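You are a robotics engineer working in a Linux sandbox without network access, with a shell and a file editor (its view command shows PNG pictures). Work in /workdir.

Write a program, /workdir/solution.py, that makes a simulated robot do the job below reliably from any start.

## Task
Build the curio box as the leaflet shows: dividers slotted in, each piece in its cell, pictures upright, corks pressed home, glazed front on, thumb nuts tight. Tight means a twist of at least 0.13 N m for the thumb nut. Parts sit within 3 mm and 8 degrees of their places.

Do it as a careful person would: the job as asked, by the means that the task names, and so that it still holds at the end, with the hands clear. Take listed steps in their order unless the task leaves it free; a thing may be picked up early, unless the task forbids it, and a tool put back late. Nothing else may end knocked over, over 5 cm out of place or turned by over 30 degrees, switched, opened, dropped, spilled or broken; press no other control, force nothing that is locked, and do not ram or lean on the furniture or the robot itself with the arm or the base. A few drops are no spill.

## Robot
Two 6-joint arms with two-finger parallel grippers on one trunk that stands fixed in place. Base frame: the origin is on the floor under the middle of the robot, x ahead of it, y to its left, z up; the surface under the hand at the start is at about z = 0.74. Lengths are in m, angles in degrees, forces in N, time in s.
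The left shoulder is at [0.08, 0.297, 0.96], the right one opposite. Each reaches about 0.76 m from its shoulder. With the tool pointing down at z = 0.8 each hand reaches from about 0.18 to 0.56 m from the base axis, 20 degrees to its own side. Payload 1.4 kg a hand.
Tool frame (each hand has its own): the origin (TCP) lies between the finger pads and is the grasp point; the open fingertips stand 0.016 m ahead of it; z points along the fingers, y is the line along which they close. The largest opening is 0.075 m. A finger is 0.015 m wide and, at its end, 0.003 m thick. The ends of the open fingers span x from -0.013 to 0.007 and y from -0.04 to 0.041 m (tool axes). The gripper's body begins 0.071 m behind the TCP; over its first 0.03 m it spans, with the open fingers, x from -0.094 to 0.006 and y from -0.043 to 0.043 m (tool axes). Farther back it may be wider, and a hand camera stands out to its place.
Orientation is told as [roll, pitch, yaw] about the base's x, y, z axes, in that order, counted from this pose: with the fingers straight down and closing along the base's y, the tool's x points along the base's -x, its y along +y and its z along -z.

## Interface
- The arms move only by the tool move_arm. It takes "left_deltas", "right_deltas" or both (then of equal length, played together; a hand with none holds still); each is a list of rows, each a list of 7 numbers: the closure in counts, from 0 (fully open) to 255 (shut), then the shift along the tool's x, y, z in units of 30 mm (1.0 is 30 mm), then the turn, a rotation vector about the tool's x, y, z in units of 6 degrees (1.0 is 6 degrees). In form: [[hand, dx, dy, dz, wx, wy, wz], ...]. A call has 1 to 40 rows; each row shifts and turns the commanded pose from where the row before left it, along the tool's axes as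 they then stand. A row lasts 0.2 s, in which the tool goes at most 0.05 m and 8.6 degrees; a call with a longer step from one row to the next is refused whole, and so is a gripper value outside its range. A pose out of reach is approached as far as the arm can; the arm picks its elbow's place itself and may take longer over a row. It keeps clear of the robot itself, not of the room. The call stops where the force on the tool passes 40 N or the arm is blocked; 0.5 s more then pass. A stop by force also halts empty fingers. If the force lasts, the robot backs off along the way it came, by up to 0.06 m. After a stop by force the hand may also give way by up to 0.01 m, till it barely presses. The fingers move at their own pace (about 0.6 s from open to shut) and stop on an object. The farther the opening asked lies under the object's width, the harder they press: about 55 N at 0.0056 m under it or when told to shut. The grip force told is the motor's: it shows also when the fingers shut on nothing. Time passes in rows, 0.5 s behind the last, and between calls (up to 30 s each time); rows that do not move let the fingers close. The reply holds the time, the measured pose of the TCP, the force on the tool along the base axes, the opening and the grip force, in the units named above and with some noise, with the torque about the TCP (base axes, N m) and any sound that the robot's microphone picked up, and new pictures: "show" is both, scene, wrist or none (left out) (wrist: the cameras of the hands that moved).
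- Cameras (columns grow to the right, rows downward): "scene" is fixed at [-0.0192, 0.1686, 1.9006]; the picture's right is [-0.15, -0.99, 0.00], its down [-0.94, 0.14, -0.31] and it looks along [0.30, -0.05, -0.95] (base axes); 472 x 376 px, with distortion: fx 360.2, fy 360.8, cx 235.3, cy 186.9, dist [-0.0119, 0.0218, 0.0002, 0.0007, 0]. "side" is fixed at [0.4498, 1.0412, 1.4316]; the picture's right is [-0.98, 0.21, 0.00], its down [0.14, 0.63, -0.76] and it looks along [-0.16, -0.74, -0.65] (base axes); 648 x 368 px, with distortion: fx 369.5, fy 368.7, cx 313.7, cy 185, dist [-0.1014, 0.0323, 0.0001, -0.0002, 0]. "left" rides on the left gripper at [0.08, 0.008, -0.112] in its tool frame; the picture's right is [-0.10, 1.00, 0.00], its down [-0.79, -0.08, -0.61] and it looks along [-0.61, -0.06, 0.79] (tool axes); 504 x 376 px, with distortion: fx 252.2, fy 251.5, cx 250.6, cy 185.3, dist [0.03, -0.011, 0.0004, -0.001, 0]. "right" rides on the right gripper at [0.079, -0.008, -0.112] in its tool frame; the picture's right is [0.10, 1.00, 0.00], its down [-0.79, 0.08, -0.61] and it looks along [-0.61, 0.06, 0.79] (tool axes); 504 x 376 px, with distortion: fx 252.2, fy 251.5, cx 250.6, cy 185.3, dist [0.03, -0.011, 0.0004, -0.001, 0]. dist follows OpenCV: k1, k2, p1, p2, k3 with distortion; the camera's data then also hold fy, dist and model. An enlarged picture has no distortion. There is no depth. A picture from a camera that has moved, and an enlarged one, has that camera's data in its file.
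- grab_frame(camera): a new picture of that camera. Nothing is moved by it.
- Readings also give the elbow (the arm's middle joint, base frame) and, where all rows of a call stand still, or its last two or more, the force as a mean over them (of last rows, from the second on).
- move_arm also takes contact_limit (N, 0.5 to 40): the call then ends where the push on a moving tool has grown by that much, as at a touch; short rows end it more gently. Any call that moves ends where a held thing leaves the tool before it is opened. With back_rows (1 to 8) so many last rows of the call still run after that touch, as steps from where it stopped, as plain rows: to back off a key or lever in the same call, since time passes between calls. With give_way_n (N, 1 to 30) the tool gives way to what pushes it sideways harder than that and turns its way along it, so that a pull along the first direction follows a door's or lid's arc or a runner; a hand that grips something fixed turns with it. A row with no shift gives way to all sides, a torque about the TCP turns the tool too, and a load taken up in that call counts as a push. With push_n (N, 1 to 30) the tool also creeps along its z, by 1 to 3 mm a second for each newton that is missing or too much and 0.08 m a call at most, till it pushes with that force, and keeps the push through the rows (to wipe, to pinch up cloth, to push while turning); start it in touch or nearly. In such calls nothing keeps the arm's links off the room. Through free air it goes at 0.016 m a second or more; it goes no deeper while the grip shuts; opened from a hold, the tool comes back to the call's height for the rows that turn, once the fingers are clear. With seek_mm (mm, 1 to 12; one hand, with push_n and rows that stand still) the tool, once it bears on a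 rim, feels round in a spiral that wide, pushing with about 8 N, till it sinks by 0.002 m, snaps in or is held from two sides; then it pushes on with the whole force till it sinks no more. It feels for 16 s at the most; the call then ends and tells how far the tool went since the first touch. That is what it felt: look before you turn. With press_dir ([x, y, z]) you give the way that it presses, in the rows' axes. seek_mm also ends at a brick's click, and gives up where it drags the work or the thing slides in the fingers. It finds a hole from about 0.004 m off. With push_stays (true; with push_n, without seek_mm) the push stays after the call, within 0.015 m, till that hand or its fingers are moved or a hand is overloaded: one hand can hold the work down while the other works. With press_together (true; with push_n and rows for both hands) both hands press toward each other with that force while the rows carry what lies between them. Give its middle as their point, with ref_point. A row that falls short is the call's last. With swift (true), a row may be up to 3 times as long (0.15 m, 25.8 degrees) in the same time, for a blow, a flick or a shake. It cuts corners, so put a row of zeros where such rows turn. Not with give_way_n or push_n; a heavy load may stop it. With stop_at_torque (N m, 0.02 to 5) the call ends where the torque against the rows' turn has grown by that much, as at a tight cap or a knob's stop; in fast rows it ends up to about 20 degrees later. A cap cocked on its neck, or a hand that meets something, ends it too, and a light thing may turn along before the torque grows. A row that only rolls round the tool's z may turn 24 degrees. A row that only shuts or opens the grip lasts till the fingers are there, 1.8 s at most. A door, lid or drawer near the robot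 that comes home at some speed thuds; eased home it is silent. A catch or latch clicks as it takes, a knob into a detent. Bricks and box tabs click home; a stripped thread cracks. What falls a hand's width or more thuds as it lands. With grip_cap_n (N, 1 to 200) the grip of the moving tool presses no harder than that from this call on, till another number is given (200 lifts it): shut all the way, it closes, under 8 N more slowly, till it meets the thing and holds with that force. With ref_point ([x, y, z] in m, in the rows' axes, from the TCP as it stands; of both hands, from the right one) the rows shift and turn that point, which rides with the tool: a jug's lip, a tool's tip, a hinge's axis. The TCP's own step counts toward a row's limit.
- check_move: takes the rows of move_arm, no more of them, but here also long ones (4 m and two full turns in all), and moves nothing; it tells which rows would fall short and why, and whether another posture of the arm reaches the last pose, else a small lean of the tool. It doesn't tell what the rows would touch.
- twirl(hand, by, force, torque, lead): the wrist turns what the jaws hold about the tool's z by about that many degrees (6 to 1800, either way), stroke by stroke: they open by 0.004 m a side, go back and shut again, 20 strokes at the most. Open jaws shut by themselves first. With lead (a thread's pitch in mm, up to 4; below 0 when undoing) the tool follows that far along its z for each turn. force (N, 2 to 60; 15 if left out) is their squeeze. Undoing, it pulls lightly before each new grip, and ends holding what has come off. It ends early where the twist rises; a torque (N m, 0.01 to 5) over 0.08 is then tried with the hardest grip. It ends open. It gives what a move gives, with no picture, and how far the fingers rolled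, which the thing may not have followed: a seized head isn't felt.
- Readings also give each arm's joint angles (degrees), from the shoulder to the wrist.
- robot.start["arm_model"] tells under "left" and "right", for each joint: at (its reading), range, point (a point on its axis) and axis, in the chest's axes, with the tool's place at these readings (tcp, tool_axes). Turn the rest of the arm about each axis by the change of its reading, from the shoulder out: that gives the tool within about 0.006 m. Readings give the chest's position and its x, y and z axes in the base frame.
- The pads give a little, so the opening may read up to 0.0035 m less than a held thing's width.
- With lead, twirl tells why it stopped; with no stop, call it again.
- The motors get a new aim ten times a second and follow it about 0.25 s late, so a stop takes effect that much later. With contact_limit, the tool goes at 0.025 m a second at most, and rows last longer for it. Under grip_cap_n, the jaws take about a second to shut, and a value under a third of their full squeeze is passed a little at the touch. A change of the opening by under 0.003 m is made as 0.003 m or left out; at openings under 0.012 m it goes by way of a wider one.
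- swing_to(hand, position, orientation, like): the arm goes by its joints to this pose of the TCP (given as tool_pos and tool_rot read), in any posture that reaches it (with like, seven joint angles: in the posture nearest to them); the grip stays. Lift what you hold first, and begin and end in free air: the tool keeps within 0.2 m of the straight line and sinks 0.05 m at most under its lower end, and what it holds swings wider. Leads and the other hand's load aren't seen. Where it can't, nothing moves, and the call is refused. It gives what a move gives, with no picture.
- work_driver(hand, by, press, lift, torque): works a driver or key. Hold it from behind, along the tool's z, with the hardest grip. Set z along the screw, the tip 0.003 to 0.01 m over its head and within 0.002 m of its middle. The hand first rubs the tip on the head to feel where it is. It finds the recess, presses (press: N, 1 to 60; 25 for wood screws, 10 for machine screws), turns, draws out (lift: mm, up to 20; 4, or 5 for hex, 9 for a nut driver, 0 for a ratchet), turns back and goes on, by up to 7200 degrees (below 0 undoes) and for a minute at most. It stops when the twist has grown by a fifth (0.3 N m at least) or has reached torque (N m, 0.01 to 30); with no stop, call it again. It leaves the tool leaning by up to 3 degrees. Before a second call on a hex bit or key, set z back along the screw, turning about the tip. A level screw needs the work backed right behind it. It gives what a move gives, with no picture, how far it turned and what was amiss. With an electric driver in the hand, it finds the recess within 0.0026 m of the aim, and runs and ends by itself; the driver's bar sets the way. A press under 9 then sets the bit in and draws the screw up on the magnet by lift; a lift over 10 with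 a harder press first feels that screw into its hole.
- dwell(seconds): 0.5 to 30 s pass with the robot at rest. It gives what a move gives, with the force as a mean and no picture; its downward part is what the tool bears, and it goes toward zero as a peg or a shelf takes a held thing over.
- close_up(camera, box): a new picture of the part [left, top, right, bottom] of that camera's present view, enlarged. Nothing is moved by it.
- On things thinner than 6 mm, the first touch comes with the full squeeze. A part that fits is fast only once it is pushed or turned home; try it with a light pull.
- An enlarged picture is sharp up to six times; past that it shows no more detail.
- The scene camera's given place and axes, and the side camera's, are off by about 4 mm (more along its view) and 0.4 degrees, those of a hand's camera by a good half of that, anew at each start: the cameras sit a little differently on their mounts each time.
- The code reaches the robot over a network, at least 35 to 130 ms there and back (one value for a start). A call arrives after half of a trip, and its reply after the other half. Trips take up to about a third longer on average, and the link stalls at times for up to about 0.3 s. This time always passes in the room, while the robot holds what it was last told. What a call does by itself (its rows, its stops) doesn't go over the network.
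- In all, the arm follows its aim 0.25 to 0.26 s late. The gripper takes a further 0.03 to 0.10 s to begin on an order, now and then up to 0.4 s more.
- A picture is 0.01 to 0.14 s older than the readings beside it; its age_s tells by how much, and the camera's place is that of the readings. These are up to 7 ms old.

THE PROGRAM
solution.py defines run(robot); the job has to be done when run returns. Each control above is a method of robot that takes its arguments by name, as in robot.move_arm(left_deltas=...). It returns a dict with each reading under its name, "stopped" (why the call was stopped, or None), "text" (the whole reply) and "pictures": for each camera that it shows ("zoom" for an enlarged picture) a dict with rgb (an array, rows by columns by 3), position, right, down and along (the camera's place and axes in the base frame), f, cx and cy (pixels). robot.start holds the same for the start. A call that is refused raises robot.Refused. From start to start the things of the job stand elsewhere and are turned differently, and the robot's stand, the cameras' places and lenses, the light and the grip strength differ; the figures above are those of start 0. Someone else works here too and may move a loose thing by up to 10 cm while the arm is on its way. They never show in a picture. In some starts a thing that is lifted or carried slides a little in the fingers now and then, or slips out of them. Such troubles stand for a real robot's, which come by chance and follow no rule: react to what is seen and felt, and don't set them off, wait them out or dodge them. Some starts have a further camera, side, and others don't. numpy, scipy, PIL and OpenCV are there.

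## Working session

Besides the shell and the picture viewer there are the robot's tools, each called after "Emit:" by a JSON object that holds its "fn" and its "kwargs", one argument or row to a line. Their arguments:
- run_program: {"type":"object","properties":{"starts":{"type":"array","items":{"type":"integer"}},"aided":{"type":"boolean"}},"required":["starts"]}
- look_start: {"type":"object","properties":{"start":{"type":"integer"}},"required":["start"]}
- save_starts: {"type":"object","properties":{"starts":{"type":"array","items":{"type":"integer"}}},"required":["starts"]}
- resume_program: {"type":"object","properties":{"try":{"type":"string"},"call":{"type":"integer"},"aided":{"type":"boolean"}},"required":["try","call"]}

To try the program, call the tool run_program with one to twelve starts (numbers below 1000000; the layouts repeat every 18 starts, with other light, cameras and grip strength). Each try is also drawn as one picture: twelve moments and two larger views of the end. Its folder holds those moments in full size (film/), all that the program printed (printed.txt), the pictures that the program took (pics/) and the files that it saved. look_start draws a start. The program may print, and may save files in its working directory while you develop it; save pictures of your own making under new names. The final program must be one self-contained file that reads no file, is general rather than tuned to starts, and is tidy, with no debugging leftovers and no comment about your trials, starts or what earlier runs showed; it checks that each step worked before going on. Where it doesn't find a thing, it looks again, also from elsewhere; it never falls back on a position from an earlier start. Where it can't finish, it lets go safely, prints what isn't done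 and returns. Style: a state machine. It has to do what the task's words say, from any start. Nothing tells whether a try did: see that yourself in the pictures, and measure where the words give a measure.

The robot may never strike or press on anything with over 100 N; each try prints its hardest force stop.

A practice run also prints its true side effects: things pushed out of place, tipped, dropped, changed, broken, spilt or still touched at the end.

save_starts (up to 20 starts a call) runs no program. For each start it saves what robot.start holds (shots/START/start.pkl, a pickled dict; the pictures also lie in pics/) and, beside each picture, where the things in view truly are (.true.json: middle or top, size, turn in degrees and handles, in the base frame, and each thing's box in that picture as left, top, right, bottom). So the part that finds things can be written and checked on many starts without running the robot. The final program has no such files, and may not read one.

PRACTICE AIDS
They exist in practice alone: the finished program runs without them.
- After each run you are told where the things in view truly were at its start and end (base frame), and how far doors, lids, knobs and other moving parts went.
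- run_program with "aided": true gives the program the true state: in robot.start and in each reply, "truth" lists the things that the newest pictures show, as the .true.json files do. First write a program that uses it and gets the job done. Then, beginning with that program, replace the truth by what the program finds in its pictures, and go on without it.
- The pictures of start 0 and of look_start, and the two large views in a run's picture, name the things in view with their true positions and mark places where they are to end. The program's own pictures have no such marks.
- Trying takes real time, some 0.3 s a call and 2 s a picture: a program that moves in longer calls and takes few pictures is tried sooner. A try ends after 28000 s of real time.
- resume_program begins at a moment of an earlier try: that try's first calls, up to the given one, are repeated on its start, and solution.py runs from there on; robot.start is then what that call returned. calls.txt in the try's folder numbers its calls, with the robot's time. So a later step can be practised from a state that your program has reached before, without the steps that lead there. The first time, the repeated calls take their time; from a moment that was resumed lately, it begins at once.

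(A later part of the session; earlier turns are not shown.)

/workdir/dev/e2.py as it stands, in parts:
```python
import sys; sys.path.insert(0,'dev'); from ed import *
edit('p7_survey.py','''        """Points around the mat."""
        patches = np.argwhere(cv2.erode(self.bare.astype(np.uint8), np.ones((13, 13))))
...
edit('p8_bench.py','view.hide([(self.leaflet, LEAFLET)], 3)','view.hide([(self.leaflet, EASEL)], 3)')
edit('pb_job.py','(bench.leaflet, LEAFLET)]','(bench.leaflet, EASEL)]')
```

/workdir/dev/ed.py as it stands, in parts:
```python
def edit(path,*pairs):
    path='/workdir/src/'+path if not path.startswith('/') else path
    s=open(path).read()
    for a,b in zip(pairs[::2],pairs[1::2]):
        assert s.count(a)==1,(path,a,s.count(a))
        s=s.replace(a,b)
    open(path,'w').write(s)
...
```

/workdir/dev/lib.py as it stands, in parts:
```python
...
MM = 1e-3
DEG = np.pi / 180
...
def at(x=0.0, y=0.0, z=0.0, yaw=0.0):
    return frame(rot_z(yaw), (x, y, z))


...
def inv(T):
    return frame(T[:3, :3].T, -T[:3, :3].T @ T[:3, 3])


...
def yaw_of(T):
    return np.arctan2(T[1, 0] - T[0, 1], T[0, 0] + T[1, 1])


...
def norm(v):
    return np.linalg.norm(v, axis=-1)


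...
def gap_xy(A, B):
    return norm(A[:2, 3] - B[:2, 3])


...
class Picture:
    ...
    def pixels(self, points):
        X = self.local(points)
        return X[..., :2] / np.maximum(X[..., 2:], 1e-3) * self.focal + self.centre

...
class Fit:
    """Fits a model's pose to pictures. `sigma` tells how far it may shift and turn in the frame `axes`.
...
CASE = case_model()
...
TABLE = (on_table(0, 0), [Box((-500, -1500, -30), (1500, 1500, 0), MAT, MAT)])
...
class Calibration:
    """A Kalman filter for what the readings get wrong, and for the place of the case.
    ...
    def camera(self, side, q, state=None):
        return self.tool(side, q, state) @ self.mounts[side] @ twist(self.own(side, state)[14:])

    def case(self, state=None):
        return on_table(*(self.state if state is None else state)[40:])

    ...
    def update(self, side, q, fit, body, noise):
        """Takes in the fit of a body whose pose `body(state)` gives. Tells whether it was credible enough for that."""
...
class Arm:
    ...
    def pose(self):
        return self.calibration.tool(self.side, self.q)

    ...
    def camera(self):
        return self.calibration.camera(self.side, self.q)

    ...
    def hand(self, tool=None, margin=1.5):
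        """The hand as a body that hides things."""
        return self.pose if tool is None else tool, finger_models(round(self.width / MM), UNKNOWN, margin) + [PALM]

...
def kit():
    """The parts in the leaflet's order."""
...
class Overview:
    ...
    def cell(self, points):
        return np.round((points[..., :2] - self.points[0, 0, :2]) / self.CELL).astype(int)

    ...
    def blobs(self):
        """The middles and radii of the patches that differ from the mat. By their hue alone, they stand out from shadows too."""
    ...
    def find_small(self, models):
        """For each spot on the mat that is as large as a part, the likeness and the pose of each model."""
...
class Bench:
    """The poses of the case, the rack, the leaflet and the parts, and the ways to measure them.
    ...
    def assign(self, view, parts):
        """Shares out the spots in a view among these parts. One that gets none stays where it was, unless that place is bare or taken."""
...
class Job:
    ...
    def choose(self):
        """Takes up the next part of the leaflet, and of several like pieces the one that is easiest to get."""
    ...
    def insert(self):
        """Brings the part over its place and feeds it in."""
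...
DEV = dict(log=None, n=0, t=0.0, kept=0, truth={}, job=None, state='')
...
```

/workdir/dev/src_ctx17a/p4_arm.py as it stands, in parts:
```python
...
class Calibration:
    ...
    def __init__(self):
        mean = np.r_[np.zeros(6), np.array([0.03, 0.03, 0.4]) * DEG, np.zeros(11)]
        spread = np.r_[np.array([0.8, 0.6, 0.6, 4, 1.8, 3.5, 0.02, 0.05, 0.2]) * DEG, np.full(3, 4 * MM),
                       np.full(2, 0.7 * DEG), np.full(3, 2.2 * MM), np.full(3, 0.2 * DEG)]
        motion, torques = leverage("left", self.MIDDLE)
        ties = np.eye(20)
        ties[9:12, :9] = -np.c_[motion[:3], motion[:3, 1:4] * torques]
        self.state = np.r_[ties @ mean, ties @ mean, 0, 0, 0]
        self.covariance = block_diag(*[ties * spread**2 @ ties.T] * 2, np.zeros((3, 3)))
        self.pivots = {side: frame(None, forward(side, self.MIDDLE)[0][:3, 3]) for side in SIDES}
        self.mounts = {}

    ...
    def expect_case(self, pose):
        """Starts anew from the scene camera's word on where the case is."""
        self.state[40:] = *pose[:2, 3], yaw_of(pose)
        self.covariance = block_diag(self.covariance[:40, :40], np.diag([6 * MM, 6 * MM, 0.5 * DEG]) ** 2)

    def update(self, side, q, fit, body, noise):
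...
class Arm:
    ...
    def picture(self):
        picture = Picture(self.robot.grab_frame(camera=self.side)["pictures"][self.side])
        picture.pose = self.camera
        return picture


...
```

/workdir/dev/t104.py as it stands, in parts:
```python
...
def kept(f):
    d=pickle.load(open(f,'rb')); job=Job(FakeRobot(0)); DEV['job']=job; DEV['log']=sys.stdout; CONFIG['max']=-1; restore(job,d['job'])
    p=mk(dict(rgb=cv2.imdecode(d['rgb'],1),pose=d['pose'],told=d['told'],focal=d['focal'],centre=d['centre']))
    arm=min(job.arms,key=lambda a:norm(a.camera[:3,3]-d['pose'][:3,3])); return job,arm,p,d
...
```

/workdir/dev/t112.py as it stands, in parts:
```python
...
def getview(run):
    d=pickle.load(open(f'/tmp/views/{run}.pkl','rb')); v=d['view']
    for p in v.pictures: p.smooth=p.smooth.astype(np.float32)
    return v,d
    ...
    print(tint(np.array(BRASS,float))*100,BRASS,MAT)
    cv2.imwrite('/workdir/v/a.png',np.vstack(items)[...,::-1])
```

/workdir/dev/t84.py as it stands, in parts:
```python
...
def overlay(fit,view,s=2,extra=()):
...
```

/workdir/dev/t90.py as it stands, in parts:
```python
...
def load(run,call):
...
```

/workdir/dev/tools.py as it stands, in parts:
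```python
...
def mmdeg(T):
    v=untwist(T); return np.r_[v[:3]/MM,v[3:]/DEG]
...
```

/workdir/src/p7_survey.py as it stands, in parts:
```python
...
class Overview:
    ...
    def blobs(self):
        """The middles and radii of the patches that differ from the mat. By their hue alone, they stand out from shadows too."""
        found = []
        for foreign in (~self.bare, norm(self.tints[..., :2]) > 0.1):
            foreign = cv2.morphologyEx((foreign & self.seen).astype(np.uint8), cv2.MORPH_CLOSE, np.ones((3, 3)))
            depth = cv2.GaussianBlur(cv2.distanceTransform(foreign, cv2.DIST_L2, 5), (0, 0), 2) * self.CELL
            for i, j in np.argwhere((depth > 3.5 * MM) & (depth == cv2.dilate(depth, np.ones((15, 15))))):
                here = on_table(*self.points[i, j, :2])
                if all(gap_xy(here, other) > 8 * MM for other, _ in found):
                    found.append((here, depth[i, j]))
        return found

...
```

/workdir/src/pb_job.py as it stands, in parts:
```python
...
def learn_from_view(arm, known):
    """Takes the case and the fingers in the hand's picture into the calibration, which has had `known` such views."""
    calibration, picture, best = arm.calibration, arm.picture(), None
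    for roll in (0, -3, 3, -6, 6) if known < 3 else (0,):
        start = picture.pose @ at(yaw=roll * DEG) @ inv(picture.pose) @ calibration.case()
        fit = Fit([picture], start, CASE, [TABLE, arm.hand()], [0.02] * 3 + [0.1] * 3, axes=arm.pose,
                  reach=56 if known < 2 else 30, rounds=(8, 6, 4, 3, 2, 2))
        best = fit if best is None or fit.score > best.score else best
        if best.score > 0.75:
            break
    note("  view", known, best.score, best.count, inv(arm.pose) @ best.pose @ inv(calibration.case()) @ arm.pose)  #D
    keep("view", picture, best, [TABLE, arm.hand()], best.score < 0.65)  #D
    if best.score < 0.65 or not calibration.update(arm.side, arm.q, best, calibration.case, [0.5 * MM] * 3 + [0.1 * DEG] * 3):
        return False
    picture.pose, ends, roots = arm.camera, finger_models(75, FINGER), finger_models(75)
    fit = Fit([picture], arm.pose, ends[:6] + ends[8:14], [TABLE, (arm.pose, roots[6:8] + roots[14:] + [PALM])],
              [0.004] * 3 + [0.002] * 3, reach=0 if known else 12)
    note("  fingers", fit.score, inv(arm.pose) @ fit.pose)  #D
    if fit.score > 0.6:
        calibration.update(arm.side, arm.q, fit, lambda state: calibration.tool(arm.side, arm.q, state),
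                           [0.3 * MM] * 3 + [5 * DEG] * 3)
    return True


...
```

```bash
cd /workdir/dev && cat > t114.py <<'EOF'
from t112 import *
DEV['log']=open('/dev/null','w')
for f in sorted(glob.glob('/tmp/views/*.pkl'))[int(sys.argv[1])::2]:
    run=os.path.basename(f)[:-4]; v,d=getview(run)
    b=Bench.__new__(Bench); b.parts=kit(); b.checked=[]; parts=[p for p in b.parts if p.small]
    t=time.process_time(); 
    spots=v.find_small({p.name:p.solids for p in parts}); v.find_small=lambda m: spots
    b.assign(v,parts)
    bad=[]
    first={}
    for p,n in d['places']:
        near=[q for q in parts if q.pose is not None and gap_xy(q.pose,p)<.012]
        if not near: bad.append(('none',n,(p[:2,3]/MM).round()))
        elif near[0].name!=n: bad.append((near[0].name,n))
    sc=sorted(max(s.values(),key=lambda m:m[0])[0] for s in spots)
    print(run,len(v.blobs()),len(spots),'missing',[p.name for p in parts if p.pose is None],'low',np.round(sc[:3],2).tolist(),f'{time.process_time()-t:.0f}s',bad,flush=True)
EOF
python3 t114.py 0 > /tmp/a0.txt 2>&1 & python3 t114.py 1 > /tmp/a1.txt 2>&1; wait; cat /tmp/a0.txt /tmp/a1.txt | sort | cut -c1-260
```

```text
051_start47 127 37 missing [] low [0.55, 0.55, 0.56] 8s [('none', 'blue jar', array([ 331., -121.])), ('none', 'watch block', array([364., -60.])), ('none', 'bee block', array([362., -90.]))]
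051_start54 14 14 missing ['red reel'] low [0.77, 0.8, 0.92] 1s [('none', 'red jar', array([271.,  58.])), ('cork', 'red reel'), ('none', 'cork', array([205., 266.])), ('cork', 'red reel'), ('none', 'red reel', array([304., -34.])), ('none', 'bee block', array
051_start57 15 15 missing [] low [0.74, 0.87, 0.88] 1s [('none', 'watch block', array([331.,  63.])), ('none', 'bee block', array([ 329., -121.])), ('black reel', 'fish block')]
051_start58 15 15 missing [] low [0.79, 0.86, 0.88] 1s [('none', 'red reel', array([ 436., -107.])), ('none', 'black reel', array([ 501., -305.])), ('none', 'watch block', array([409., -17.]))]
051_start67 18 15 missing [] low [0.79, 0.86, 0.89] 1s [('none', 'blue jar', array([ 357., -180.])), ('none', 'green jar', array([ 272., -149.])), ('none', 'bee block', array([ 360., -181.]))]
051_start69 15 15 missing [] low [0.83, 0.83, 0.89] 1s [('none', 'bee block', array([ 391., -120.])), ('none', 'fish block', array([ 360., -120.])), ('none', 'fish block', array([ 359., -124.]))]
051_start73 15 15 missing [] low [0.81, 0.82, 0.89] 1s [('none', 'fish block', array([ 360., -121.]))]
051_start74 110 32 missing [] low [0.6, 0.6, 0.61] 6s [('none', 'blue jar', array([302., -30.])), ('none', 'watch block', array([333., -60.])), ('none', 'bee block', array([333., -59.]))]
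051_start80 15 15 missing [] low [0.76, 0.89, 0.89] 1s [('none', 'watch block', array([329., -63.])), ('none', 'fish block', array([ 631., -165.])), ('none', 'fish block', array([330.,  -1.]))]
051_start81 15 15 missing [] low [0.72, 0.83, 0.86] 1s []
051_start88 15 15 missing [] low [0.74, 0.83, 0.85] 1s [('none', 'blue jar', array([ 725., -364.])), ('none', 'blue jar', array([ 682., -345.])), ('none', 'blue jar', array([363.,  36.])), ('none', 'bee block', array([ 687., -218.])), ('none', 'bee block', arr
051_start89 15 15 missing [] low [0.68, 0.84, 0.85] 1s []
054_start1998 16 16 missing [] low [0.61, 0.82, 0.85] 1s [('none', 'red jar', array([241.,  28.])), ('none', 'red reel', array([301., -30.])), ('none', 'bee block', array([363., -28.]))]
054_start1999 14 14 missing ['thumb nut'] low [0.72, 0.87, 0.89] 1s [('none', 'fish block', array([ 450., -241.])), ('blue jar', 'thumb nut'), ('none', 'thumb nut', array([639., 406.]))]
054_start2000 92 15 missing [] low [0.74, 0.84, 0.93] 3s [('none', 'blue jar', array([270.,  89.])), ('none', 'red reel', array([358., -44.])), ('none', 'watch block', array([334., -66.])), ('none', 'bee block', array([337., -64.]))]
054_start2001 16 15 missing [] low [0.74, 0.85, 0.87] 1s [('none', 'cork', array([ 429., -269.])), ('none', 'watch block', array([325.,  63.])), ('none', 'bee block', array([323.,   2.])), ('none', 'fish block', array([ 448., -148.]))]
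054_start2002 15 15 missing [] low [0.8, 0.81, 0.89] 1s []
054_start2003 15 15 missing [] low [0.76, 0.82, 0.91] 1s [('none', 'red jar', array([ 405., -390.])), ('none', 'green jar', array([ 723., -173.])), ('none', 'green jar', array([ 425., -144.])), ('none', 'watch block', array([394., -85.])), ('none', 'bee block'
054_start2004 57 16 missing [] low [0.66, 0.76, 0.87] 2s [('green jar', 'watch block')]
054_start2005 15 15 missing [] low [0.73, 0.87, 0.88] 1s [('none', 'cork', array([ 460., -326.])), ('none', 'watch block', array([393., -61.])), ('none', 'bee block', array([394., -60.])), ('none', 'fish block', array([423.,  -1.]))]
054_start2007 15 15 missing [] low [0.8, 0.82, 0.85] 1s []
054_start2010 15 15 missing [] low [0.74, 0.81, 0.89] 1s [('none', 'watch block', array([423., -62.])), ('none', 'bee block', array([ 725., -215.])), ('none', 'bee block', array([453., -60.]))]
054_start2014 15 15 missing [] low [0.79, 0.84, 0.89] 1s [('none', 'blue jar', array([ 729., -352.])), ('none', 'blue jar', array([ 694., -350.])), ('none', 'blue jar', array([362.,  31.])), ('none', 'bee block', array([ 685., -244.])), ('none', 'bee block', a
054_start2015 15 15 missing [] low [0.71, 0.85, 0.86] 1s [('none', 'black reel', array([ 464., -400.])), ('none', 'watch block', array([ 728., -148.])), ('none', 'watch block', array([ 703., -204.])), ('none', 'watch block', array([371.,  -8.])), ('none', 'bee
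059_start2016 93 16 missing [] low [0.55, 0.72, 0.78] 3s [('none', 'red jar', array([241.,  28.]))]
059_start2017 15 15 missing [] low [0.72, 0.85, 0.87] 1s [('none', 'fish block', array([ 360., -149.])), ('none', 'thumb nut', array([360.,  28.]))]
059_start2018 125 38 missing [] low [0.58, 0.59, 0.6] 7s [('none', 'blue jar', array([ 393., -179.])), ('none', 'watch block', array([329., -61.])), ('none', 'bee block', array([334., -60.]))]
059_start2019 15 15 missing [] low [0.7, 0.88, 0.88] 1s [('none', 'watch block', array([332.,  62.])), ('none', 'bee block', array([ 333., -118.])), ('black reel', 'fish block')]
059_start2020 15 15 missing [] low [0.78, 0.84, 0.87] 1s [('none', 'red reel', array([418., -92.])), ('none', 'watch block', array([388.,  -4.])), ('none', 'bee block', array([ 762., -189.])), ('none', 'bee block', array([ 721., -240.])), ('none', 'bee block',
059_start2021 15 14 missing ['green jar'] low [0.64, 0.71, 0.79] 1s [('none', 'green jar', array([ 747., -183.])), ('none', 'green jar', array([ 720., -185.])), ('none', 'green jar', array([ 421., -148.])), ('none', 'watch block', array([392., -91.])), ('none'
059_start2022 15 15 missing [] low [0.79, 0.82, 0.92] 1s [('none', 'watch block', array([332.,   1.])), ('green jar', 'bee block'), ('none', 'fish block', array([334.,   0.]))]
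059_start2023 15 15 missing [] low [0.77, 0.83, 0.9] 1s [('none', 'watch block', array([391., -59.])), ('none', 'bee block', array([391., -61.])), ('none', 'fish block', array([422.,  -1.]))]
059_start2024 16 15 missing [] low [0.82, 0.83, 0.89] 1s [('none', 'watch block', array([332., -30.])), ('none', 'fish block', array([ 645., -146.])), ('none', 'fish block', array([390., -90.]))]
059_start2025 15 15 missing [] low [0.66, 0.82, 0.84] 1s [('none', 'blue jar', array([360.,  61.])), ('cork', 'watch block'), ('none', 'bee block', array([ 371., -329.]))]
059_start2026 16 15 missing [] low [0.8, 0.81, 0.91] 1s [('none', 'watch block', array([391., -88.])), ('none', 'fish block', array([ 360., -118.]))]
059_start2027 31 15 missing [] low [0.82, 0.82, 0.87] 1s [('none', 'blue jar', array([ 331., -119.])), ('none', 'watch block', array([364., -57.])), ('none', 'bee block', array([363., -86.]))]
```

```bash
cd /workdir/dev && grep -h -m2 "assign" ../runs/051_start47/log.txt ../runs/059_start2018/log.txt ../runs/059_start2021/log.txt ../runs/059_start2016/log.txt; cat > t115.py <<'EOF'
from t112 import *
DEV['log']=open('/dev/null','w'); items=[]
for run in sys.argv[1:]:
    v,d=getview(run); parts=[p for p in kit() if p.small]
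    im=np.clip(128+v.tints*300,0,255).astype(np.uint8)*v.seen[...,None]
    spots=v.find_small({p.name:p.solids for p in parts})
    for s in spots:
        n,(l,p)=max(s.items(),key=lambda kv:kv[1][0]); i,j=v.cell(p[:3,3]); cv2.circle(im,(int(j),int(i)),12,(255,0,0) if l>.65 else (255,255,0),1); cv2.putText(im,f'{l:.2f}',(int(j)+12,int(i)),0,.35,(255,255,255))
    items.append(im)
cv2.imwrite('/workdir/v/a.png',np.vstack(items)[...,::-1])
EOF
python3 t115.py 059_start2018 059_start2021 059_start2016
```

```text
assign 32 () [0.7 0.8 0.9]
assign 32 () [0.7 0.8 0.9]
assign 12 (green jar thumb nut thumb nut) [0.6 0.8 0.8]
assign 1 (thumb nut thumb nut) [0.6 0.6 0.9]
assign 15 (red reel) [0.7 0.7 0.9]
assign 0 (red reel) [0.6]
```

View /workdir/v/a.png

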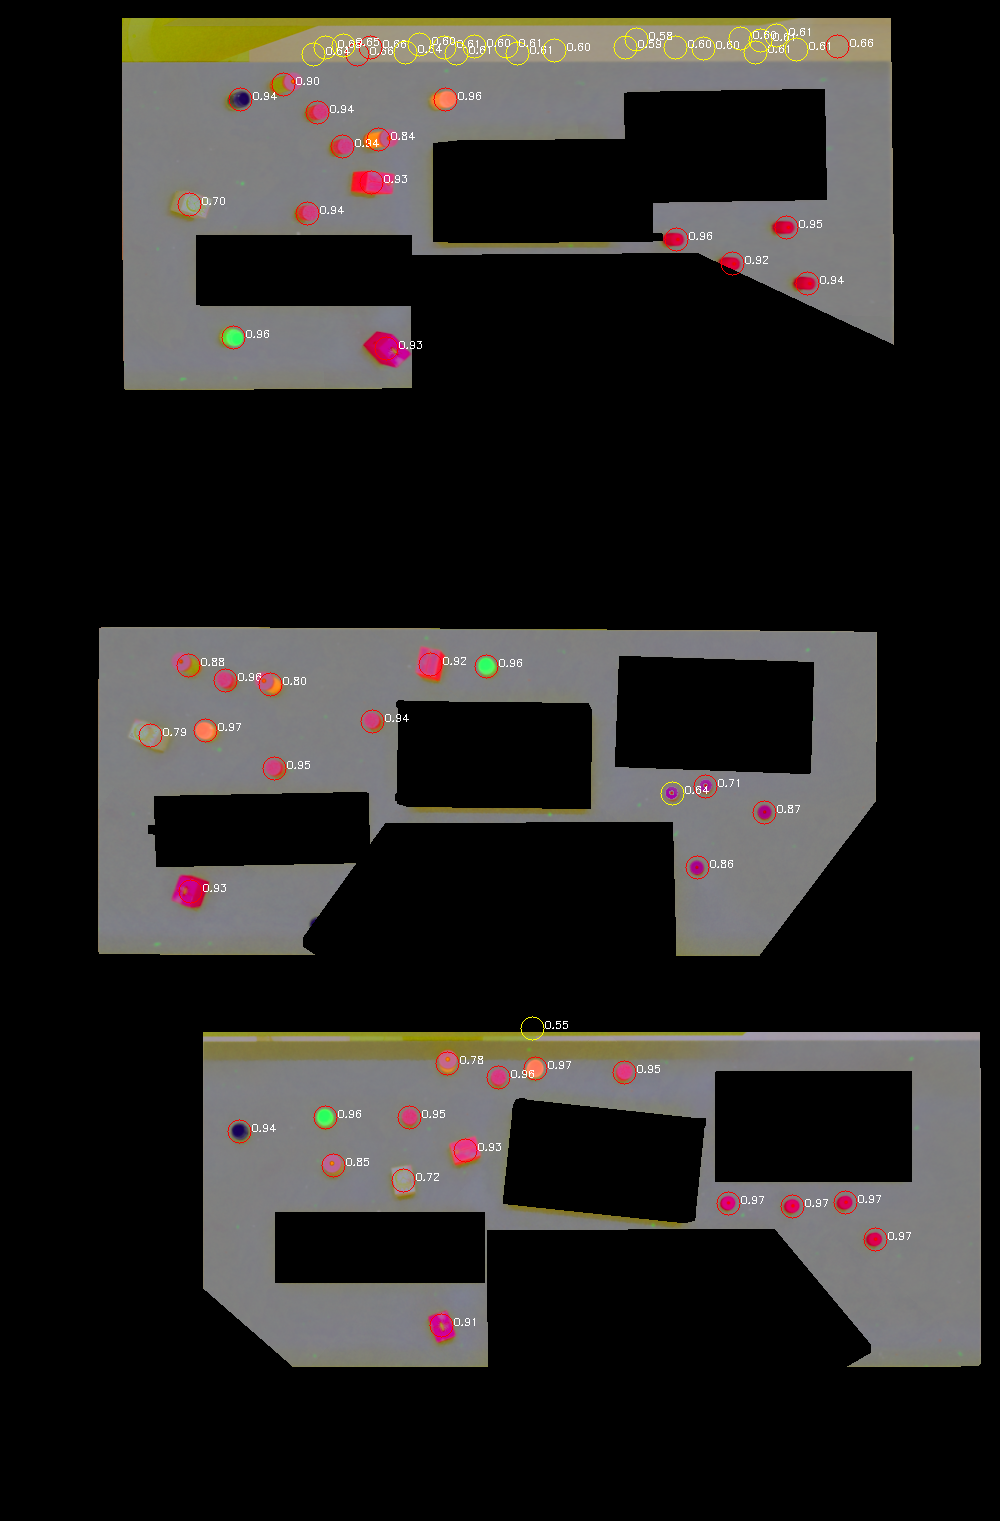

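```bash
cd /workdir/dev && cat > t116.py <<'EOF'
from t112 import *
DEV['log']=open('/dev/null','w')
for f in sorted(glob.glob('/tmp/views/*.pkl')):
    run=os.path.basename(f)[:-4]; v,d=getview(run); B=v.blobs()
    r=np.array([b[1] for b in B])/MM; x=np.array([b[0][0,3] for b in B])/MM
    print(run,len(B),'inland max',r[x>200].max().round(1),'edge',np.sort(r[x<=200]).round().tolist()[::1+len(r)//12])
EOF
python3 t116.py | cut -c1-200
```

```text
051_start47 127 inland max 21.4 edge [29.0, 29.0, 29.0, 30.0, 30.0, 30.0, 30.0, 30.0, 30.0, 30.0, 30.0]
051_start54 14 inland max 20.5 edge []
051_start57 15 inland max 17.9 edge []
051_start58 15 inland max 20.2 edge []
051_start67 18 inland max 18.3 edge [4.0, 4.0]
051_start69 15 inland max 20.2 edge []
051_start73 15 inland max 19.3 edge []
051_start74 110 inland max 18.6 edge [15.0, 29.0, 30.0, 30.0, 30.0, 30.0, 30.0, 30.0, 30.0, 30.0]
051_start80 15 inland max 17.1 edge []
051_start81 15 inland max 18.7 edge []
051_start88 15 inland max 18.3 edge []
051_start89 15 inland max 17.2 edge []
054_start1998 16 inland max 17.8 edge [6.0, 11.0]
054_start1999 14 inland max 17.9 edge []
054_start2000 92 inland max 20.0 edge [4.0, 4.0, 4.0, 4.0, 4.0, 4.0, 4.0, 4.0, 4.0, 4.0]
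054_start2001 16 inland max 17.7 edge []
054_start2002 15 inland max 20.3 edge []
054_start2003 15 inland max 18.8 edge []
054_start2004 57 inland max 18.5 edge [4.0, 4.0, 4.0, 4.0, 6.0, 7.0, 7.0, 7.0, 7.0]
054_start2005 15 inland max 16.8 edge []
054_start2007 15 inland max 17.8 edge []
054_start2010 15 inland max 19.0 edge []
054_start2014 15 inland max 20.4 edge []
054_start2015 15 inland max 17.2 edge []
059_start2016 93 inland max 17.9 edge [4.0, 4.0, 5.0, 5.0, 5.0, 5.0, 5.0, 5.0, 18.0, 19.0]
059_start2017 15 inland max 17.4 edge []
059_start2018 125 inland max 22.5 edge [5.0, 31.0, 31.0, 31.0, 31.0, 31.0, 31.0, 31.0, 31.0, 31.0]
059_start2019 15 inland max 17.5 edge []
059_start2020 15 inland max 17.7 edge []
059_start2021 15 inland max 21.4 edge []
059_start2022 15 inland max 21.6 edge []
059_start2023 15 inland max 18.5 edge []
059_start2024 16 inland max 18.6 edge []
059_start2025 15 inland max 18.4 edge []
059_start2026 16 inland max 21.4 edge []
059_start2027 31 inland max 19.7 edge []
```

```bash
cd /workdir && python3 - <<'EOF'
import sys; sys.path.insert(0,'dev')
from ed import *
edit('p7_survey.py','''        """The middles and radii of the patches that differ from the mat. By their hue alone, they stand out from shadows too."""''',
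'''        """The middles and radii of the patches that differ from the mat, without the long strips along its edge.
        By their hue alone, they stand out from shadows too."""''',
'''            depth = cv2.GaussianBlur(cv2.distanceTransform(foreign,''','''            foreign = cv2.morphologyEx(foreign, cv2.MORPH_TOPHAT, np.ones((1, 121)))
            depth = cv2.GaussianBlur(cv2.distanceTransform(foreign,''')
EOF
bash dev/build.sh; cd dev; python3 t114.py 0 > /tmp/a0.txt 2>&1 & python3 t114.py 1 > /tmp/a1.txt 2>&1; wait; cat /tmp/a0.txt /tmp/a1.txt | sort | sed 's/s \[(.*//' | cut -c1-100; cat t104.py; ls ../runs/059_start2017/k/*view.pkl; grep -v -e kept -e "head pan" ../runs/059_start2017/log.txt | head -70 | cut -c1-150
```

```text
051_start47 16 15 missing [] low [0.74, 0.79, 0.87] 1
051_start54 14 14 missing ['red reel'] low [0.77, 0.8, 0.92] 1
051_start57 15 15 missing [] low [0.74, 0.87, 0.88] 1
051_start58 15 15 missing [] low [0.79, 0.86, 0.88] 1
051_start67 15 15 missing [] low [0.79, 0.86, 0.89] 1
051_start69 15 15 missing [] low [0.83, 0.83, 0.89] 1
051_start73 15 15 missing [] low [0.81, 0.82, 0.89] 1
051_start74 15 15 missing [] low [0.72, 0.86, 0.88] 1
051_start80 15 15 missing [] low [0.76, 0.89, 0.89] 1
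051_start81 15 15 missing [] low [0.72, 0.83, 0.86] 1s []
051_start88 15 15 missing [] low [0.74, 0.83, 0.85] 1
051_start89 15 15 missing [] low [0.68, 0.84, 0.85] 1s []
054_start1998 16 16 missing [] low [0.61, 0.82, 0.85] 1
054_start1999 14 14 missing ['thumb nut'] low [0.72, 0.87, 0.89] 1
054_start2000 15 15 missing [] low [0.74, 0.84, 0.93] 1
054_start2001 16 15 missing [] low [0.74, 0.85, 0.87] 1
054_start2002 15 15 missing [] low [0.8, 0.81, 0.89] 1s []
054_start2003 15 15 missing [] low [0.76, 0.82, 0.91] 1
054_start2004 17 16 missing [] low [0.66, 0.76, 0.87] 1
054_start2005 15 15 missing [] low [0.73, 0.87, 0.88] 1
054_start2007 15 15 missing [] low [0.8, 0.82, 0.85] 1s []
054_start2010 15 15 missing [] low [0.74, 0.81, 0.89] 1
054_start2014 15 15 missing [] low [0.79, 0.84, 0.89] 1
054_start2015 15 15 missing [] low [0.71, 0.85, 0.86] 1
059_start2016 15 15 missing [] low [0.72, 0.78, 0.85] 1
059_start2017 15 15 missing [] low [0.72, 0.85, 0.87] 1
059_start2018 34 18 missing [] low [0.55, 0.57, 0.62] 2
059_start2019 15 15 missing [] low [0.7, 0.88, 0.88] 1
059_start2020 15 15 missing [] low [0.78, 0.84, 0.87] 1
059_start2021 15 14 missing ['green jar'] low [0.64, 0.71, 0.79] 1
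059_start2022 15 15 missing [] low [0.79, 0.82, 0.92] 1
059_start2023 15 15 missing [] low [0.77, 0.83, 0.9] 1
059_start2024 16 15 missing [] low [0.82, 0.83, 0.89] 1
059_start2025 15 15 missing [] low [0.66, 0.82, 0.84] 1
059_start2026 16 15 missing [] low [0.8, 0.81, 0.91] 1
059_start2027 16 15 missing [] low [0.82, 0.82, 0.87] 1
from t97 import *
import lib
def kept(f):
    d=pickle.load(open(f,'rb')); job=Job(FakeRobot(0)); DEV['job']=job; DEV['log']=sys.stdout; CONFIG['max']=-1; restore(job,d['job'])
    p=mk(dict(rgb=cv2.imdecode(d['rgb'],1),pose=d['pose'],told=d['told'],focal=d['focal'],centre=d['centre']))
    arm=min(job.arms,key=lambda a:norm(a.camera[:3,3]-d['pose'][:3,3])); return job,arm,p,d
if __name__=='__main__':
  for n in (1638,1669,1700,1732):
    job,arm,p,d=kept(f'/workdir/runs/054_start2005/k/{n}_sight.pkl'); b=job.bench
    scenery=[TABLE,arm.hand()]+[(q.pose,q.bulk) for q in b.parts if q.placed and q.small]
    print(n,'old',d['fit']['score'],mmdeg(inv(b.case)@d['fit']['pose']))
    out=[]
    for yaw in (-3,-1.5,0,1.5,3):
      for x in (-6,0,6):
        for y in (-6,0,6):
          c=frame(None,arm.pose[:3,3]); start=c@at(yaw=yaw*DEG)@inv(c)@b.case@at(x*MM,y*MM)
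          fit=Fit([p],start,b.marks(),scenery,np.array([.004]*3+[.01]*3),axes=arm.pose,reach=6,rounds=(4,3,2,2))
          out.append((round(fit.score,2),yaw,x,y,mmdeg(inv(b.case)@fit.pose)))
    for o in sorted(out,key=lambda o:-o[0])[:4]: print('   ',*o)
../runs/059_start2017/k/0019_view.pkl
../runs/059_start2017/k/0022_view.pkl
../runs/059_start2017/k/0025_view.pkl
../runs/059_start2017/k/0028_view.pkl
../runs/059_start2017/k/0031_view.pkl
../runs/059_start2017/k/0034_view.pkl
../runs/059_start2017/k/0037_view.pkl
../runs/059_start2017/k/0040_view.pkl
../runs/059_start2017/k/0043_view.pkl
../runs/059_start2017/k/0046_view.pkl
../runs/059_start2017/k/0049_view.pkl
../runs/059_start2017/k/0052_view.pkl
../runs/059_start2017/k/0070_view.pkl
../runs/059_start2017/k/0073_view.pkl
../runs/059_start2017/k/0076_view.pkl
../runs/059_start2017/k/0079_view.pkl
../runs/059_start2017/k/0082_view.pkl
../runs/059_start2017/k/0085_view.pkl
../runs/059_start2017/k/0091_view.pkl
../runs/059_start2017/k/0094_view.pkl
../runs/059_start2017/k/0097_view.pkl
== survey long divider call 0 t 0 cpu 0 mem 106
find_case 0.84 0.72 [-1.2 -1.2 -5.5 | -0.0 -0.0 0.3] [-1.2 -1.2 -5.5 | -0.0 -0.0 0.3]
leaflet [103.4 148.2]
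assign 15 () [0.7 0.8 0.9]
== calibrate long divider call 16 t 8 cpu 4 mem 241
  view 0 0.54 209 [15.0 20.1 23.9 | -5.7 1.0 6.0]
  view 0 0.47 113 [21.5 9.4 21.9 | 7.5 4.2 0.0]
  view 0 0.50 511 [8.0 -0.1 3.1 | 2.4 -0.9 -0.6]
  view 0 0.35 523 [1.1 17.0 20.2 | -10.1 0.4 4.9]
  view 0 0.32 379 [-10.1 23.2 -3.9 | -4.2 1.0 5.5]
  view 0 0.33 577 [-17.0 16.9 -8.7 | -1.3 -0.5 6.6]
  view 0 0.65 306 [15.2 2.3 2.7 | 3.7 0.2 0.8]
  view 0 0.48 309 [15.0 13.3 12.9 | 7.3 1.8 3.4]
  view 0 0.55 187 [9.7 8.5 6.6 | -3.8 13.2 4.5]
  view 0 0.63 169 [7.1 28.7 15.1 | -1.5 7.8 0.4]
  view 0 0.49 193 [-0.2 17.6 12.4 | -0.5 5.4 -3.6]
  view 0 0.59 231 [16.9 -2.5 13.3 | 3.9 3.4 3.8]
TROUBLE long divider the left camera doesn't show the case
== recover long divider call 52 t 88 cpu 12 mem 241
== survey long divider call 53 t 95 cpu 12 mem 241
find_case 0.84 0.73 [-1.2 -1.2 -0.0 | -0.0 -0.0 1.0] [-0.0 -0.0 -0.0 | -0.0 -0.0 -0.0]
assign 15 () [0.8 0.9 0.9]
== calibrate long divider call 67 t 95 cpu 15 mem 247
  view 0 0.42 262 [11.8 14.2 21.0 | -6.5 2.8 4.5]
  view 0 0.42 120 [20.8 13.5 12.9 | 9.8 7.1 -2.0]
  view 0 0.51 522 [8.6 -0.1 2.6 | 2.6 -0.8 -0.5]
  view 0 0.26 519 [-1.1 13.0 22.0 | -11.2 1.0 2.7]
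  view 0 0.31 360 [-13.7 20.6 -3.4 | -4.5 2.5 5.4]
  view 0 0.61 577 [-22.5 13.2 -1.7 | -6.3 3.1 4.7]
  view 0 0.65 303 [12.7 0.2 3.9 | 2.7 0.3 1.6]
    surprise 0.82
  fingers 0.99 [-0.5 3.4 -4.3 | -0.0 -0.0 0.0]
    surprise 1.05
  view 1 0.56 424 [14.8 6.1 4.6 | 3.4 -1.2 -1.2]
  view 1 0.59 339 [1.5 11.3 12.0 | -0.4 5.3 1.1]
  view 1 0.52 266 [3.9 17.6 4.8 | -1.6 1.8 -0.4]
  view 1 0.85 556 [1.0 15.1 -9.1 | 2.3 2.4 -3.6]
    surprise 3.32
  fingers 0.81 [0.2 -0.1 -0.4 | 0.0 -0.0 0.0]
    surprise 0.15
  view 2 0.81 611 [-0.9 2.3 -2.3 | 0.3 -0.5 0.2]
    surprise 1.31
  fingers 0.96 [0.2 -0.4 -0.2 | -0.0 -0.0 0.0]
    surprise 0.26
TROUBLE long divider the left camera doesn't show the case
== recover long divider call 102 t 172 cpu 22 mem 247
== survey long divider call 103 t 179 cpu 22 mem 247
find_case 0.84 0.72 [-1.2 -1.2 -0.0 | -0.0 -0.0 1.0] [-0.0 0.0 -0.0 | -0.0 -0.0 0.0]
assign 15 () [0.8 0.9 0.9]
== calibrate long divider call 117 t 179 cpu 25 mem 247
  view 0 0.88 716 [2.4 8.5 -2.5 | -0.3 -0.1 -0.0]
    surprise 0.91
  fingers 0.62 [0.2 -0.3 -0.1 | -0.0 -0.0 -0.0]
    surprise 0.16
  view 1 0.81 539 [-2.0 -0.4 0.2 | -0.1 -0.1 -0.1]
    surprise 0.83
  fingers 0.87 [0.1 -0.1 -0.2 | 0.0 -0.0 0.0]
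    surprise 0.12
  view 2 0.91 593 [0.6 1.2 -0.0 | 0.4 -0.0 0.0]
    surprise 0.67
  fingers 0.83 [0.1 -0.2 -0.0 | -0.0 -0.0 0.0]
    surprise 0.08
  view 3 0.83 537 [1.5 -1.0 -1.9 | 0.2 -0.1 0.0]
    surprise 1.31
  fingers 0.63 [-0.0 -0.3 -0.1 | 0.0 -0.0 -0.0]
    surprise 0.15
  view 4 0.86 607 [0.4 0.2 -0.6 | 0.1 0.2 -0.1]
    surprise 0.67
  fingers 0.56 [-0.1 -0.2 0.1 | -0.0 0.0 0.0]
  view 5 0.83 625 [0.1 0.3 -0.8 | 0.1 0.0 -0.1]
```

```bash
cd /workdir/dev && cat > t117.py <<'EOF'
from t104 import *
fs=sorted(glob.glob('/workdir/runs/059_start2017/k/*view.pkl'))[:12]
late=pickle.load(open(sorted(glob.glob('/workdir/runs/059_start2017/ck/*choose.pkl'))[0],'rb'))
ims=[]
for f in fs:
    job,arm,p,d=kept(f); cal=job.calibration; case0=cal.case(); cam0=arm.camera; pose0=arm.pose
    c2=Calibration(); c2.__dict__.update(late['cal'])
    true=cam0@inv(c2.camera(arm.side,arm.q))@c2.case()
    fit=Fit([p],true,CASE,[TABLE,arm.hand()],[.02]*3+[.1]*3,axes=arm.pose,reach=10,rounds=(8,6,4,3,2,2))
    print(os.path.basename(f),round(fit.score,2),fit.count,'in cam',mmdeg(inv(cam0)@fit.pose@inv(case0)@cam0),'px',(p.pixels(fit.pose[:3,3])-p.pixels(case0[:3,3])).round(),'q',arm.q/DEG)
    ims.append(overlay(p,case0,CASE,[TABLE,arm.hand()]))
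print(c2.state[:20]/DEG); print(c2.state[20:40]/DEG)
cv2.imwrite('/workdir/v/a.png',np.vstack([np.hstack(ims[i:i+3]) for i in (0,3)])[...,::-1])
EOF
python3 t117.py
```

```text
0019_view.pkl 0.81 346 in cam [41.1  7.6 -1.1  8.6 -2.3  2.7] px [ 42. -36.] q [-35.4  41.3  78.3  39.9   0.1   0.4]
0022_view.pkl 0.75 161 in cam [ 25.5 -21.5 -10.    4.8  -5.7  -3.4] px [-10. -41.] q [-18.9  12.9 134.9  -8.3  19.8  51.4]
0025_view.pkl 0.86 546 in cam [ 22.8 -13.3 -18.3  -1.5  -4.   -5.3] px [-4. -7.] q [-8.4 55.  56.3 73.8 39.3 98.7]
0028_view.pkl 0.82 473 in cam [40.8  4.  22.8  4.1 -2.2 10.5] px [43.  2.] q [-61.2  57.9  54.5  59.8 -43.4 -50.4]
0031_view.pkl 0.79 177 in cam [23.4 -1.7 32.2  0.5  0.3 11.5] px [49.  3.] q [-50.4  24.2 116.   15.6 -38.5 -83.5]
0034_view.pkl 0.89 502 in cam [ 0.9 30.  16.7  4.6  3.6  7.6] px [36. 20.] q [-25.4  65.2  38.3  75.6  -0.3 -59.9]
0037_view.pkl 0.87 333 in cam [ 12.6 -23.9 -15.1  -1.6  -3.5  -5.4] px [-11. -15.] q [ -6.9  33.  100.1  34.   42.3 100.7]
0040_view.pkl 0.75 528 in cam [ 36.7 -17.5 -15.5   2.   -8.8  -1.9] px [ -5. -28.] q [-33.   59.2  42.8  76.9   0.3  72.7]
0043_view.pkl 0.73 159 in cam [ 40.  -13.5   5.3   7.9  -5.1   4.6] px [ 17. -53.] q [-41.1  13.2 134.2  -8.4 -18.5   9. ]
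0046_view.pkl 0.78 179 in cam [36.6  5.4 -2.   8.1  0.4  0.6] px [ 54. -36.] q [-25.7  35.  108.7  -3.4  21.3  -5.1]
0049_view.pkl 0.78 260 in cam [ 32.2   2.6 -15.8   4.9  -1.9  -4. ] px [ 32. -32.] q [-20.9  51.1  74.8  36.4  41.   35.8]
0052_view.pkl 0.78 227 in cam [ 19.6 -27.  -13.7   1.3  -7.4  -3.8] px [-21. -37.] q [-28.2  27.5  98.6  29.6  15.3  77.2]
[-0.4  0.1  0.4 -8.6  0.4 -4.4  0.   0.   0.2 -1.8  0.2  0.6  0.1 -0.8 -0.2 -0.1  0.2  0.3 -0.1  0. ]
[-0.3 -0.2  0.  -0.6 -0.6 -1.   0.   0.   0.3 -0.2 -0.2  0.1 -0.3 -0.   0.  -0.  -0.1 -0.   0.  -0. ]
```

View /workdir/v/a.png

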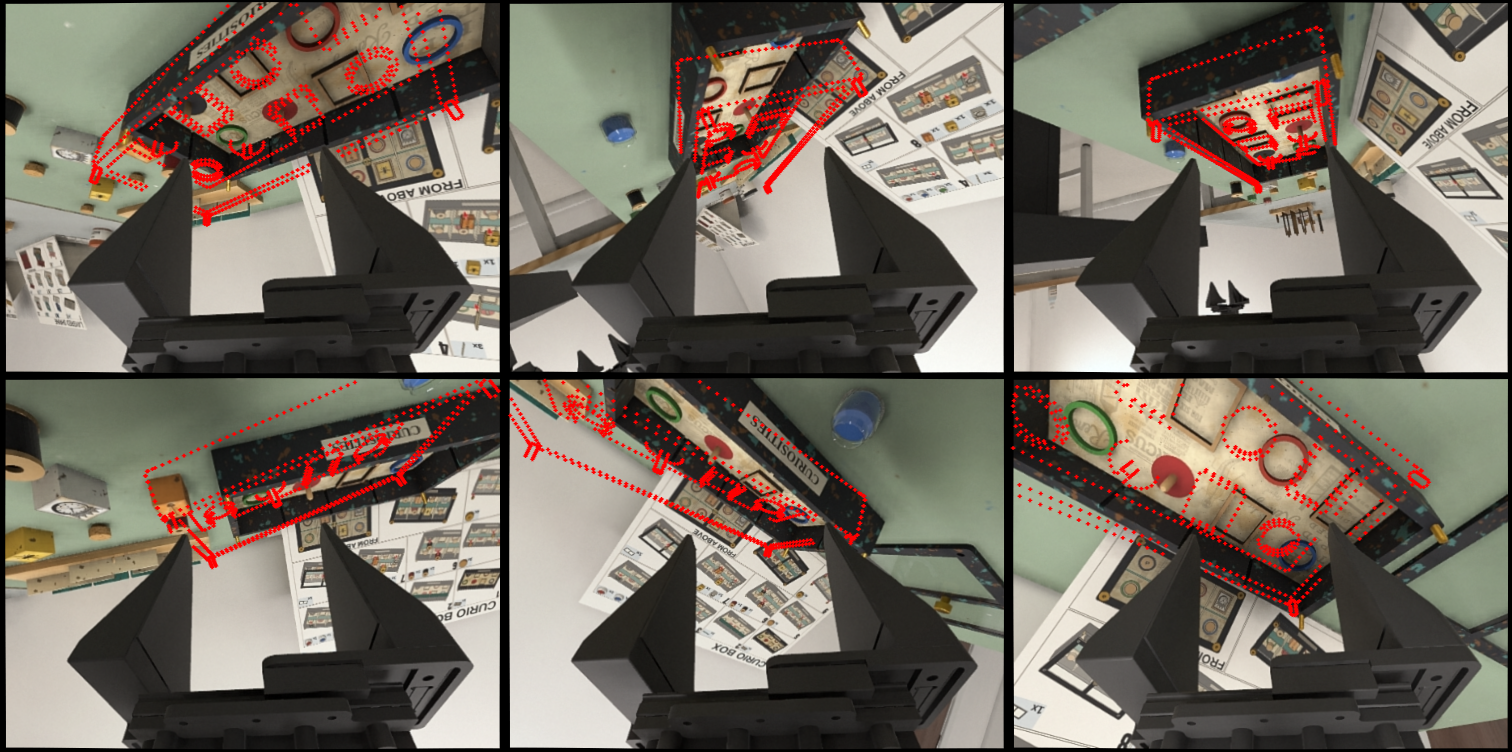

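```bash
cd /workdir/dev && cat > t118.py <<'EOF'
from t104 import *
fs=sorted(glob.glob('/workdir/runs/059_start2017/k/*view.pkl'))[:12]
late=pickle.load(open(sorted(glob.glob('/workdir/runs/059_start2017/ck/*choose.pkl'))[0],'rb'))
for scale,reach,N in ((2,56,20),(2,40,20),(3,48,20)):
  out=[];t=time.process_time()
  for f in fs:
    job,arm,p,d=kept(f); cal=job.calibration; cam0=arm.camera
    c2=Calibration(); c2.__dict__.update(late['cal'])
    true=Fit([p],cam0@inv(c2.camera(arm.side,arm.q))@c2.case(),CASE,[TABLE,arm.hand()],[.02]*3+[.1]*3,axes=arm.pose,reach=10,rounds=(8,6,4,3,2,2))
    best=None
    for k,state in enumerate([cal.state,*np.random.default_rng(0).multivariate_normal(cal.state,scale*cal.covariance,N)]):
        fit=Fit([p],cam0@inv(cal.camera(arm.side,arm.q,state))@cal.case(state),CASE,[TABLE,arm.hand()],[.02]*3+[.1]*3,axes=arm.pose,reach=reach,rounds=(8,6,4,3,2,2))
        best=fit if best is None or fit.score>best.score else best
        if best.score>.75: break
    e=mmdeg(inv(true.pose)@best.pose); out.append(f'{k}:{best.score:.2f}/{norm(e[:3]):.0f}mm')
  print(scale,reach,' '.join(out),round(time.process_time()-t))
EOF
python3 t118.py
```

```text
2 56 6:0.75/0mm 20:0.76/0mm 1:0.86/0mm 16:0.76/0mm 20:0.43/27mm 9:0.91/0mm 15:0.89/0mm 6:0.75/0mm 20:0.44/2mm 20:0.75/15mm 19:0.79/0mm 15:0.77/0mm 25
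2 40 20:0.56/17mm 20:0.52/3mm 1:0.86/0mm 16:0.77/0mm 20:0.43/28mm 9:0.90/0mm 15:0.76/1mm 6:0.75/0mm 20:0.40/5mm 20:0.56/16mm 20:0.67/2mm 15:0.77/0mm 27
3 48 20:0.66/3mm 20:0.49/12mm 1:0.86/0mm 12:0.85/0mm 20:0.73/1mm 9:0.88/0mm 6:0.79/1mm 6:0.77/0mm 20:0.51/41mm 1:0.78/0mm 1:0.78/0mm 1:0.77/0mm 19
```

```bash
cd /workdir && python3 - <<'EOF'
import sys; sys.path.insert(0,'dev')
from ed import *
edit('p4_arm.py','''        self.covariance = block_diag(*[ties * spread**2 @ ties.T] * 2, np.zeros((3, 3)))
''','''        self.covariance = self.doubt = block_diag(*[ties * spread**2 @ ties.T] * 2, np.diag([6 * MM, 6 * MM, 0.5 * DEG]) ** 2)
''','''        """Starts anew from the scene camera's word on where the case is."""
        self.state[40:] = *pose[:2, 3], yaw_of(pose)
        self.covariance = block_diag(self.covariance[:40, :40], np.diag([6 * MM, 6 * MM, 0.5 * DEG]) ** 2)
''','''        """Starts anew, doubting all, from the scene camera's word on where the case is."""
        self.state, self.covariance = np.r_[self.state[:40], pose[:2, 3], yaw_of(pose)], self.doubt

    def variants(self, side):
        """The state, and what it may as well be with the two least known joints of this arm farther off."""
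        pitch, roll = (self.covariance[k] / np.sqrt(self.covariance[k, k]) for k in self.PART[side].start + np.array([3, 5]))
        return [self.state + a * pitch + b * roll for a in (0, -1, 1, -2, 2, -3, 3) for b in (0, -1.2, 1.2)]
''')
edit('pb_job.py','''    for roll in (0, -3, 3, -6, 6) if known < 3 else (0,):
        start = picture.pose @ at(yaw=roll * DEG) @ inv(picture.pose) @ calibration.case()
''','''    for state in calibration.variants(arm.side)[:None if known < 3 else 1]:
        start = picture.pose @ inv(calibration.camera(arm.side, arm.q, state)) @ calibration.case(state)
''')
EOF
bash dev/build.sh; cd dev; cat > t118.py <<'EOF'
from t104 import *
fs=sorted(glob.glob('/workdir/runs/059_start2017/k/*view.pkl'))[:12]
late=pickle.load(open(sorted(glob.glob('/workdir/runs/059_start2017/ck/*choose.pkl'))[0],'rb'))
for reach in (56,40):
  out=[];t=time.process_time()
  for f in fs:
    job,arm,p,d=kept(f); cal=job.calibration; cam0=arm.camera
    c2=Calibration(); c2.__dict__.update(late['cal'])
    true=Fit([p],cam0@inv(c2.camera(arm.side,arm.q))@c2.case(),CASE,[TABLE,arm.hand()],[.02]*3+[.1]*3,axes=arm.pose,reach=10,rounds=(8,6,4,3,2,2))
    best=None
    for k,state in enumerate(cal.variants(arm.side)):
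        fit=Fit([p],cam0@inv(cal.camera(arm.side,arm.q,state))@cal.case(state),CASE,[TABLE,arm.hand()],[.02]*3+[.1]*3,axes=arm.pose,reach=reach,rounds=(8,6,4,3,2,2))
        best=fit if best is None or fit.score>best.score else best
        if best.score>.75: break
    e=mmdeg(inv(true.pose)@best.pose); out.append(f'{k}:{best.score:.2f}/{norm(e[:3]):.0f}mm')
  print(reach,' '.join(out),round(time.process_time()-t))
EOF
python3 t118.py; grep -h "  view [01] " ../runs/05[49]_start*/log.txt | awk '{print $2, $3, $4}' | sort | awk '$2<0.76' | tr '\n' ';'
```

```text
56 16:0.81/0mm 10:0.75/1mm 9:0.80/2mm 4:0.82/0mm 9:0.79/1mm 9:0.88/0mm 9:0.88/0mm 16:0.75/0mm 20:0.64/3mm 10:0.77/0mm 10:0.78/0mm 20:0.75/1mm 20
40 10:0.76/0mm 10:0.75/1mm 4:0.78/2mm 9:0.81/0mm 9:0.79/1mm 9:0.85/0mm 9:0.76/1mm 20:0.75/0mm 20:0.62/3mm 10:0.77/0mm 10:0.78/0mm 10:0.77/0mm 19
0 0.26 519;0 0.31 360;0 0.32 379;0 0.33 577;0 0.35 523;0 0.42 120;0 0.42 262;0 0.46 381;0 0.47 113;0 0.48 146;0 0.48 309;0 0.49 193;0 0.50 511;0 0.51 522;0 0.54 209;0 0.55 187;0 0.59 231;0 0.60 315;0 0.61 255;0 0.61 577;0 0.63 169;0 0.63 443;0 0.65 303;0 0.65 306;0 0.65 327;0 0.71 212;1 0.52 266;1 0.56 424;1 0.59 339;
```

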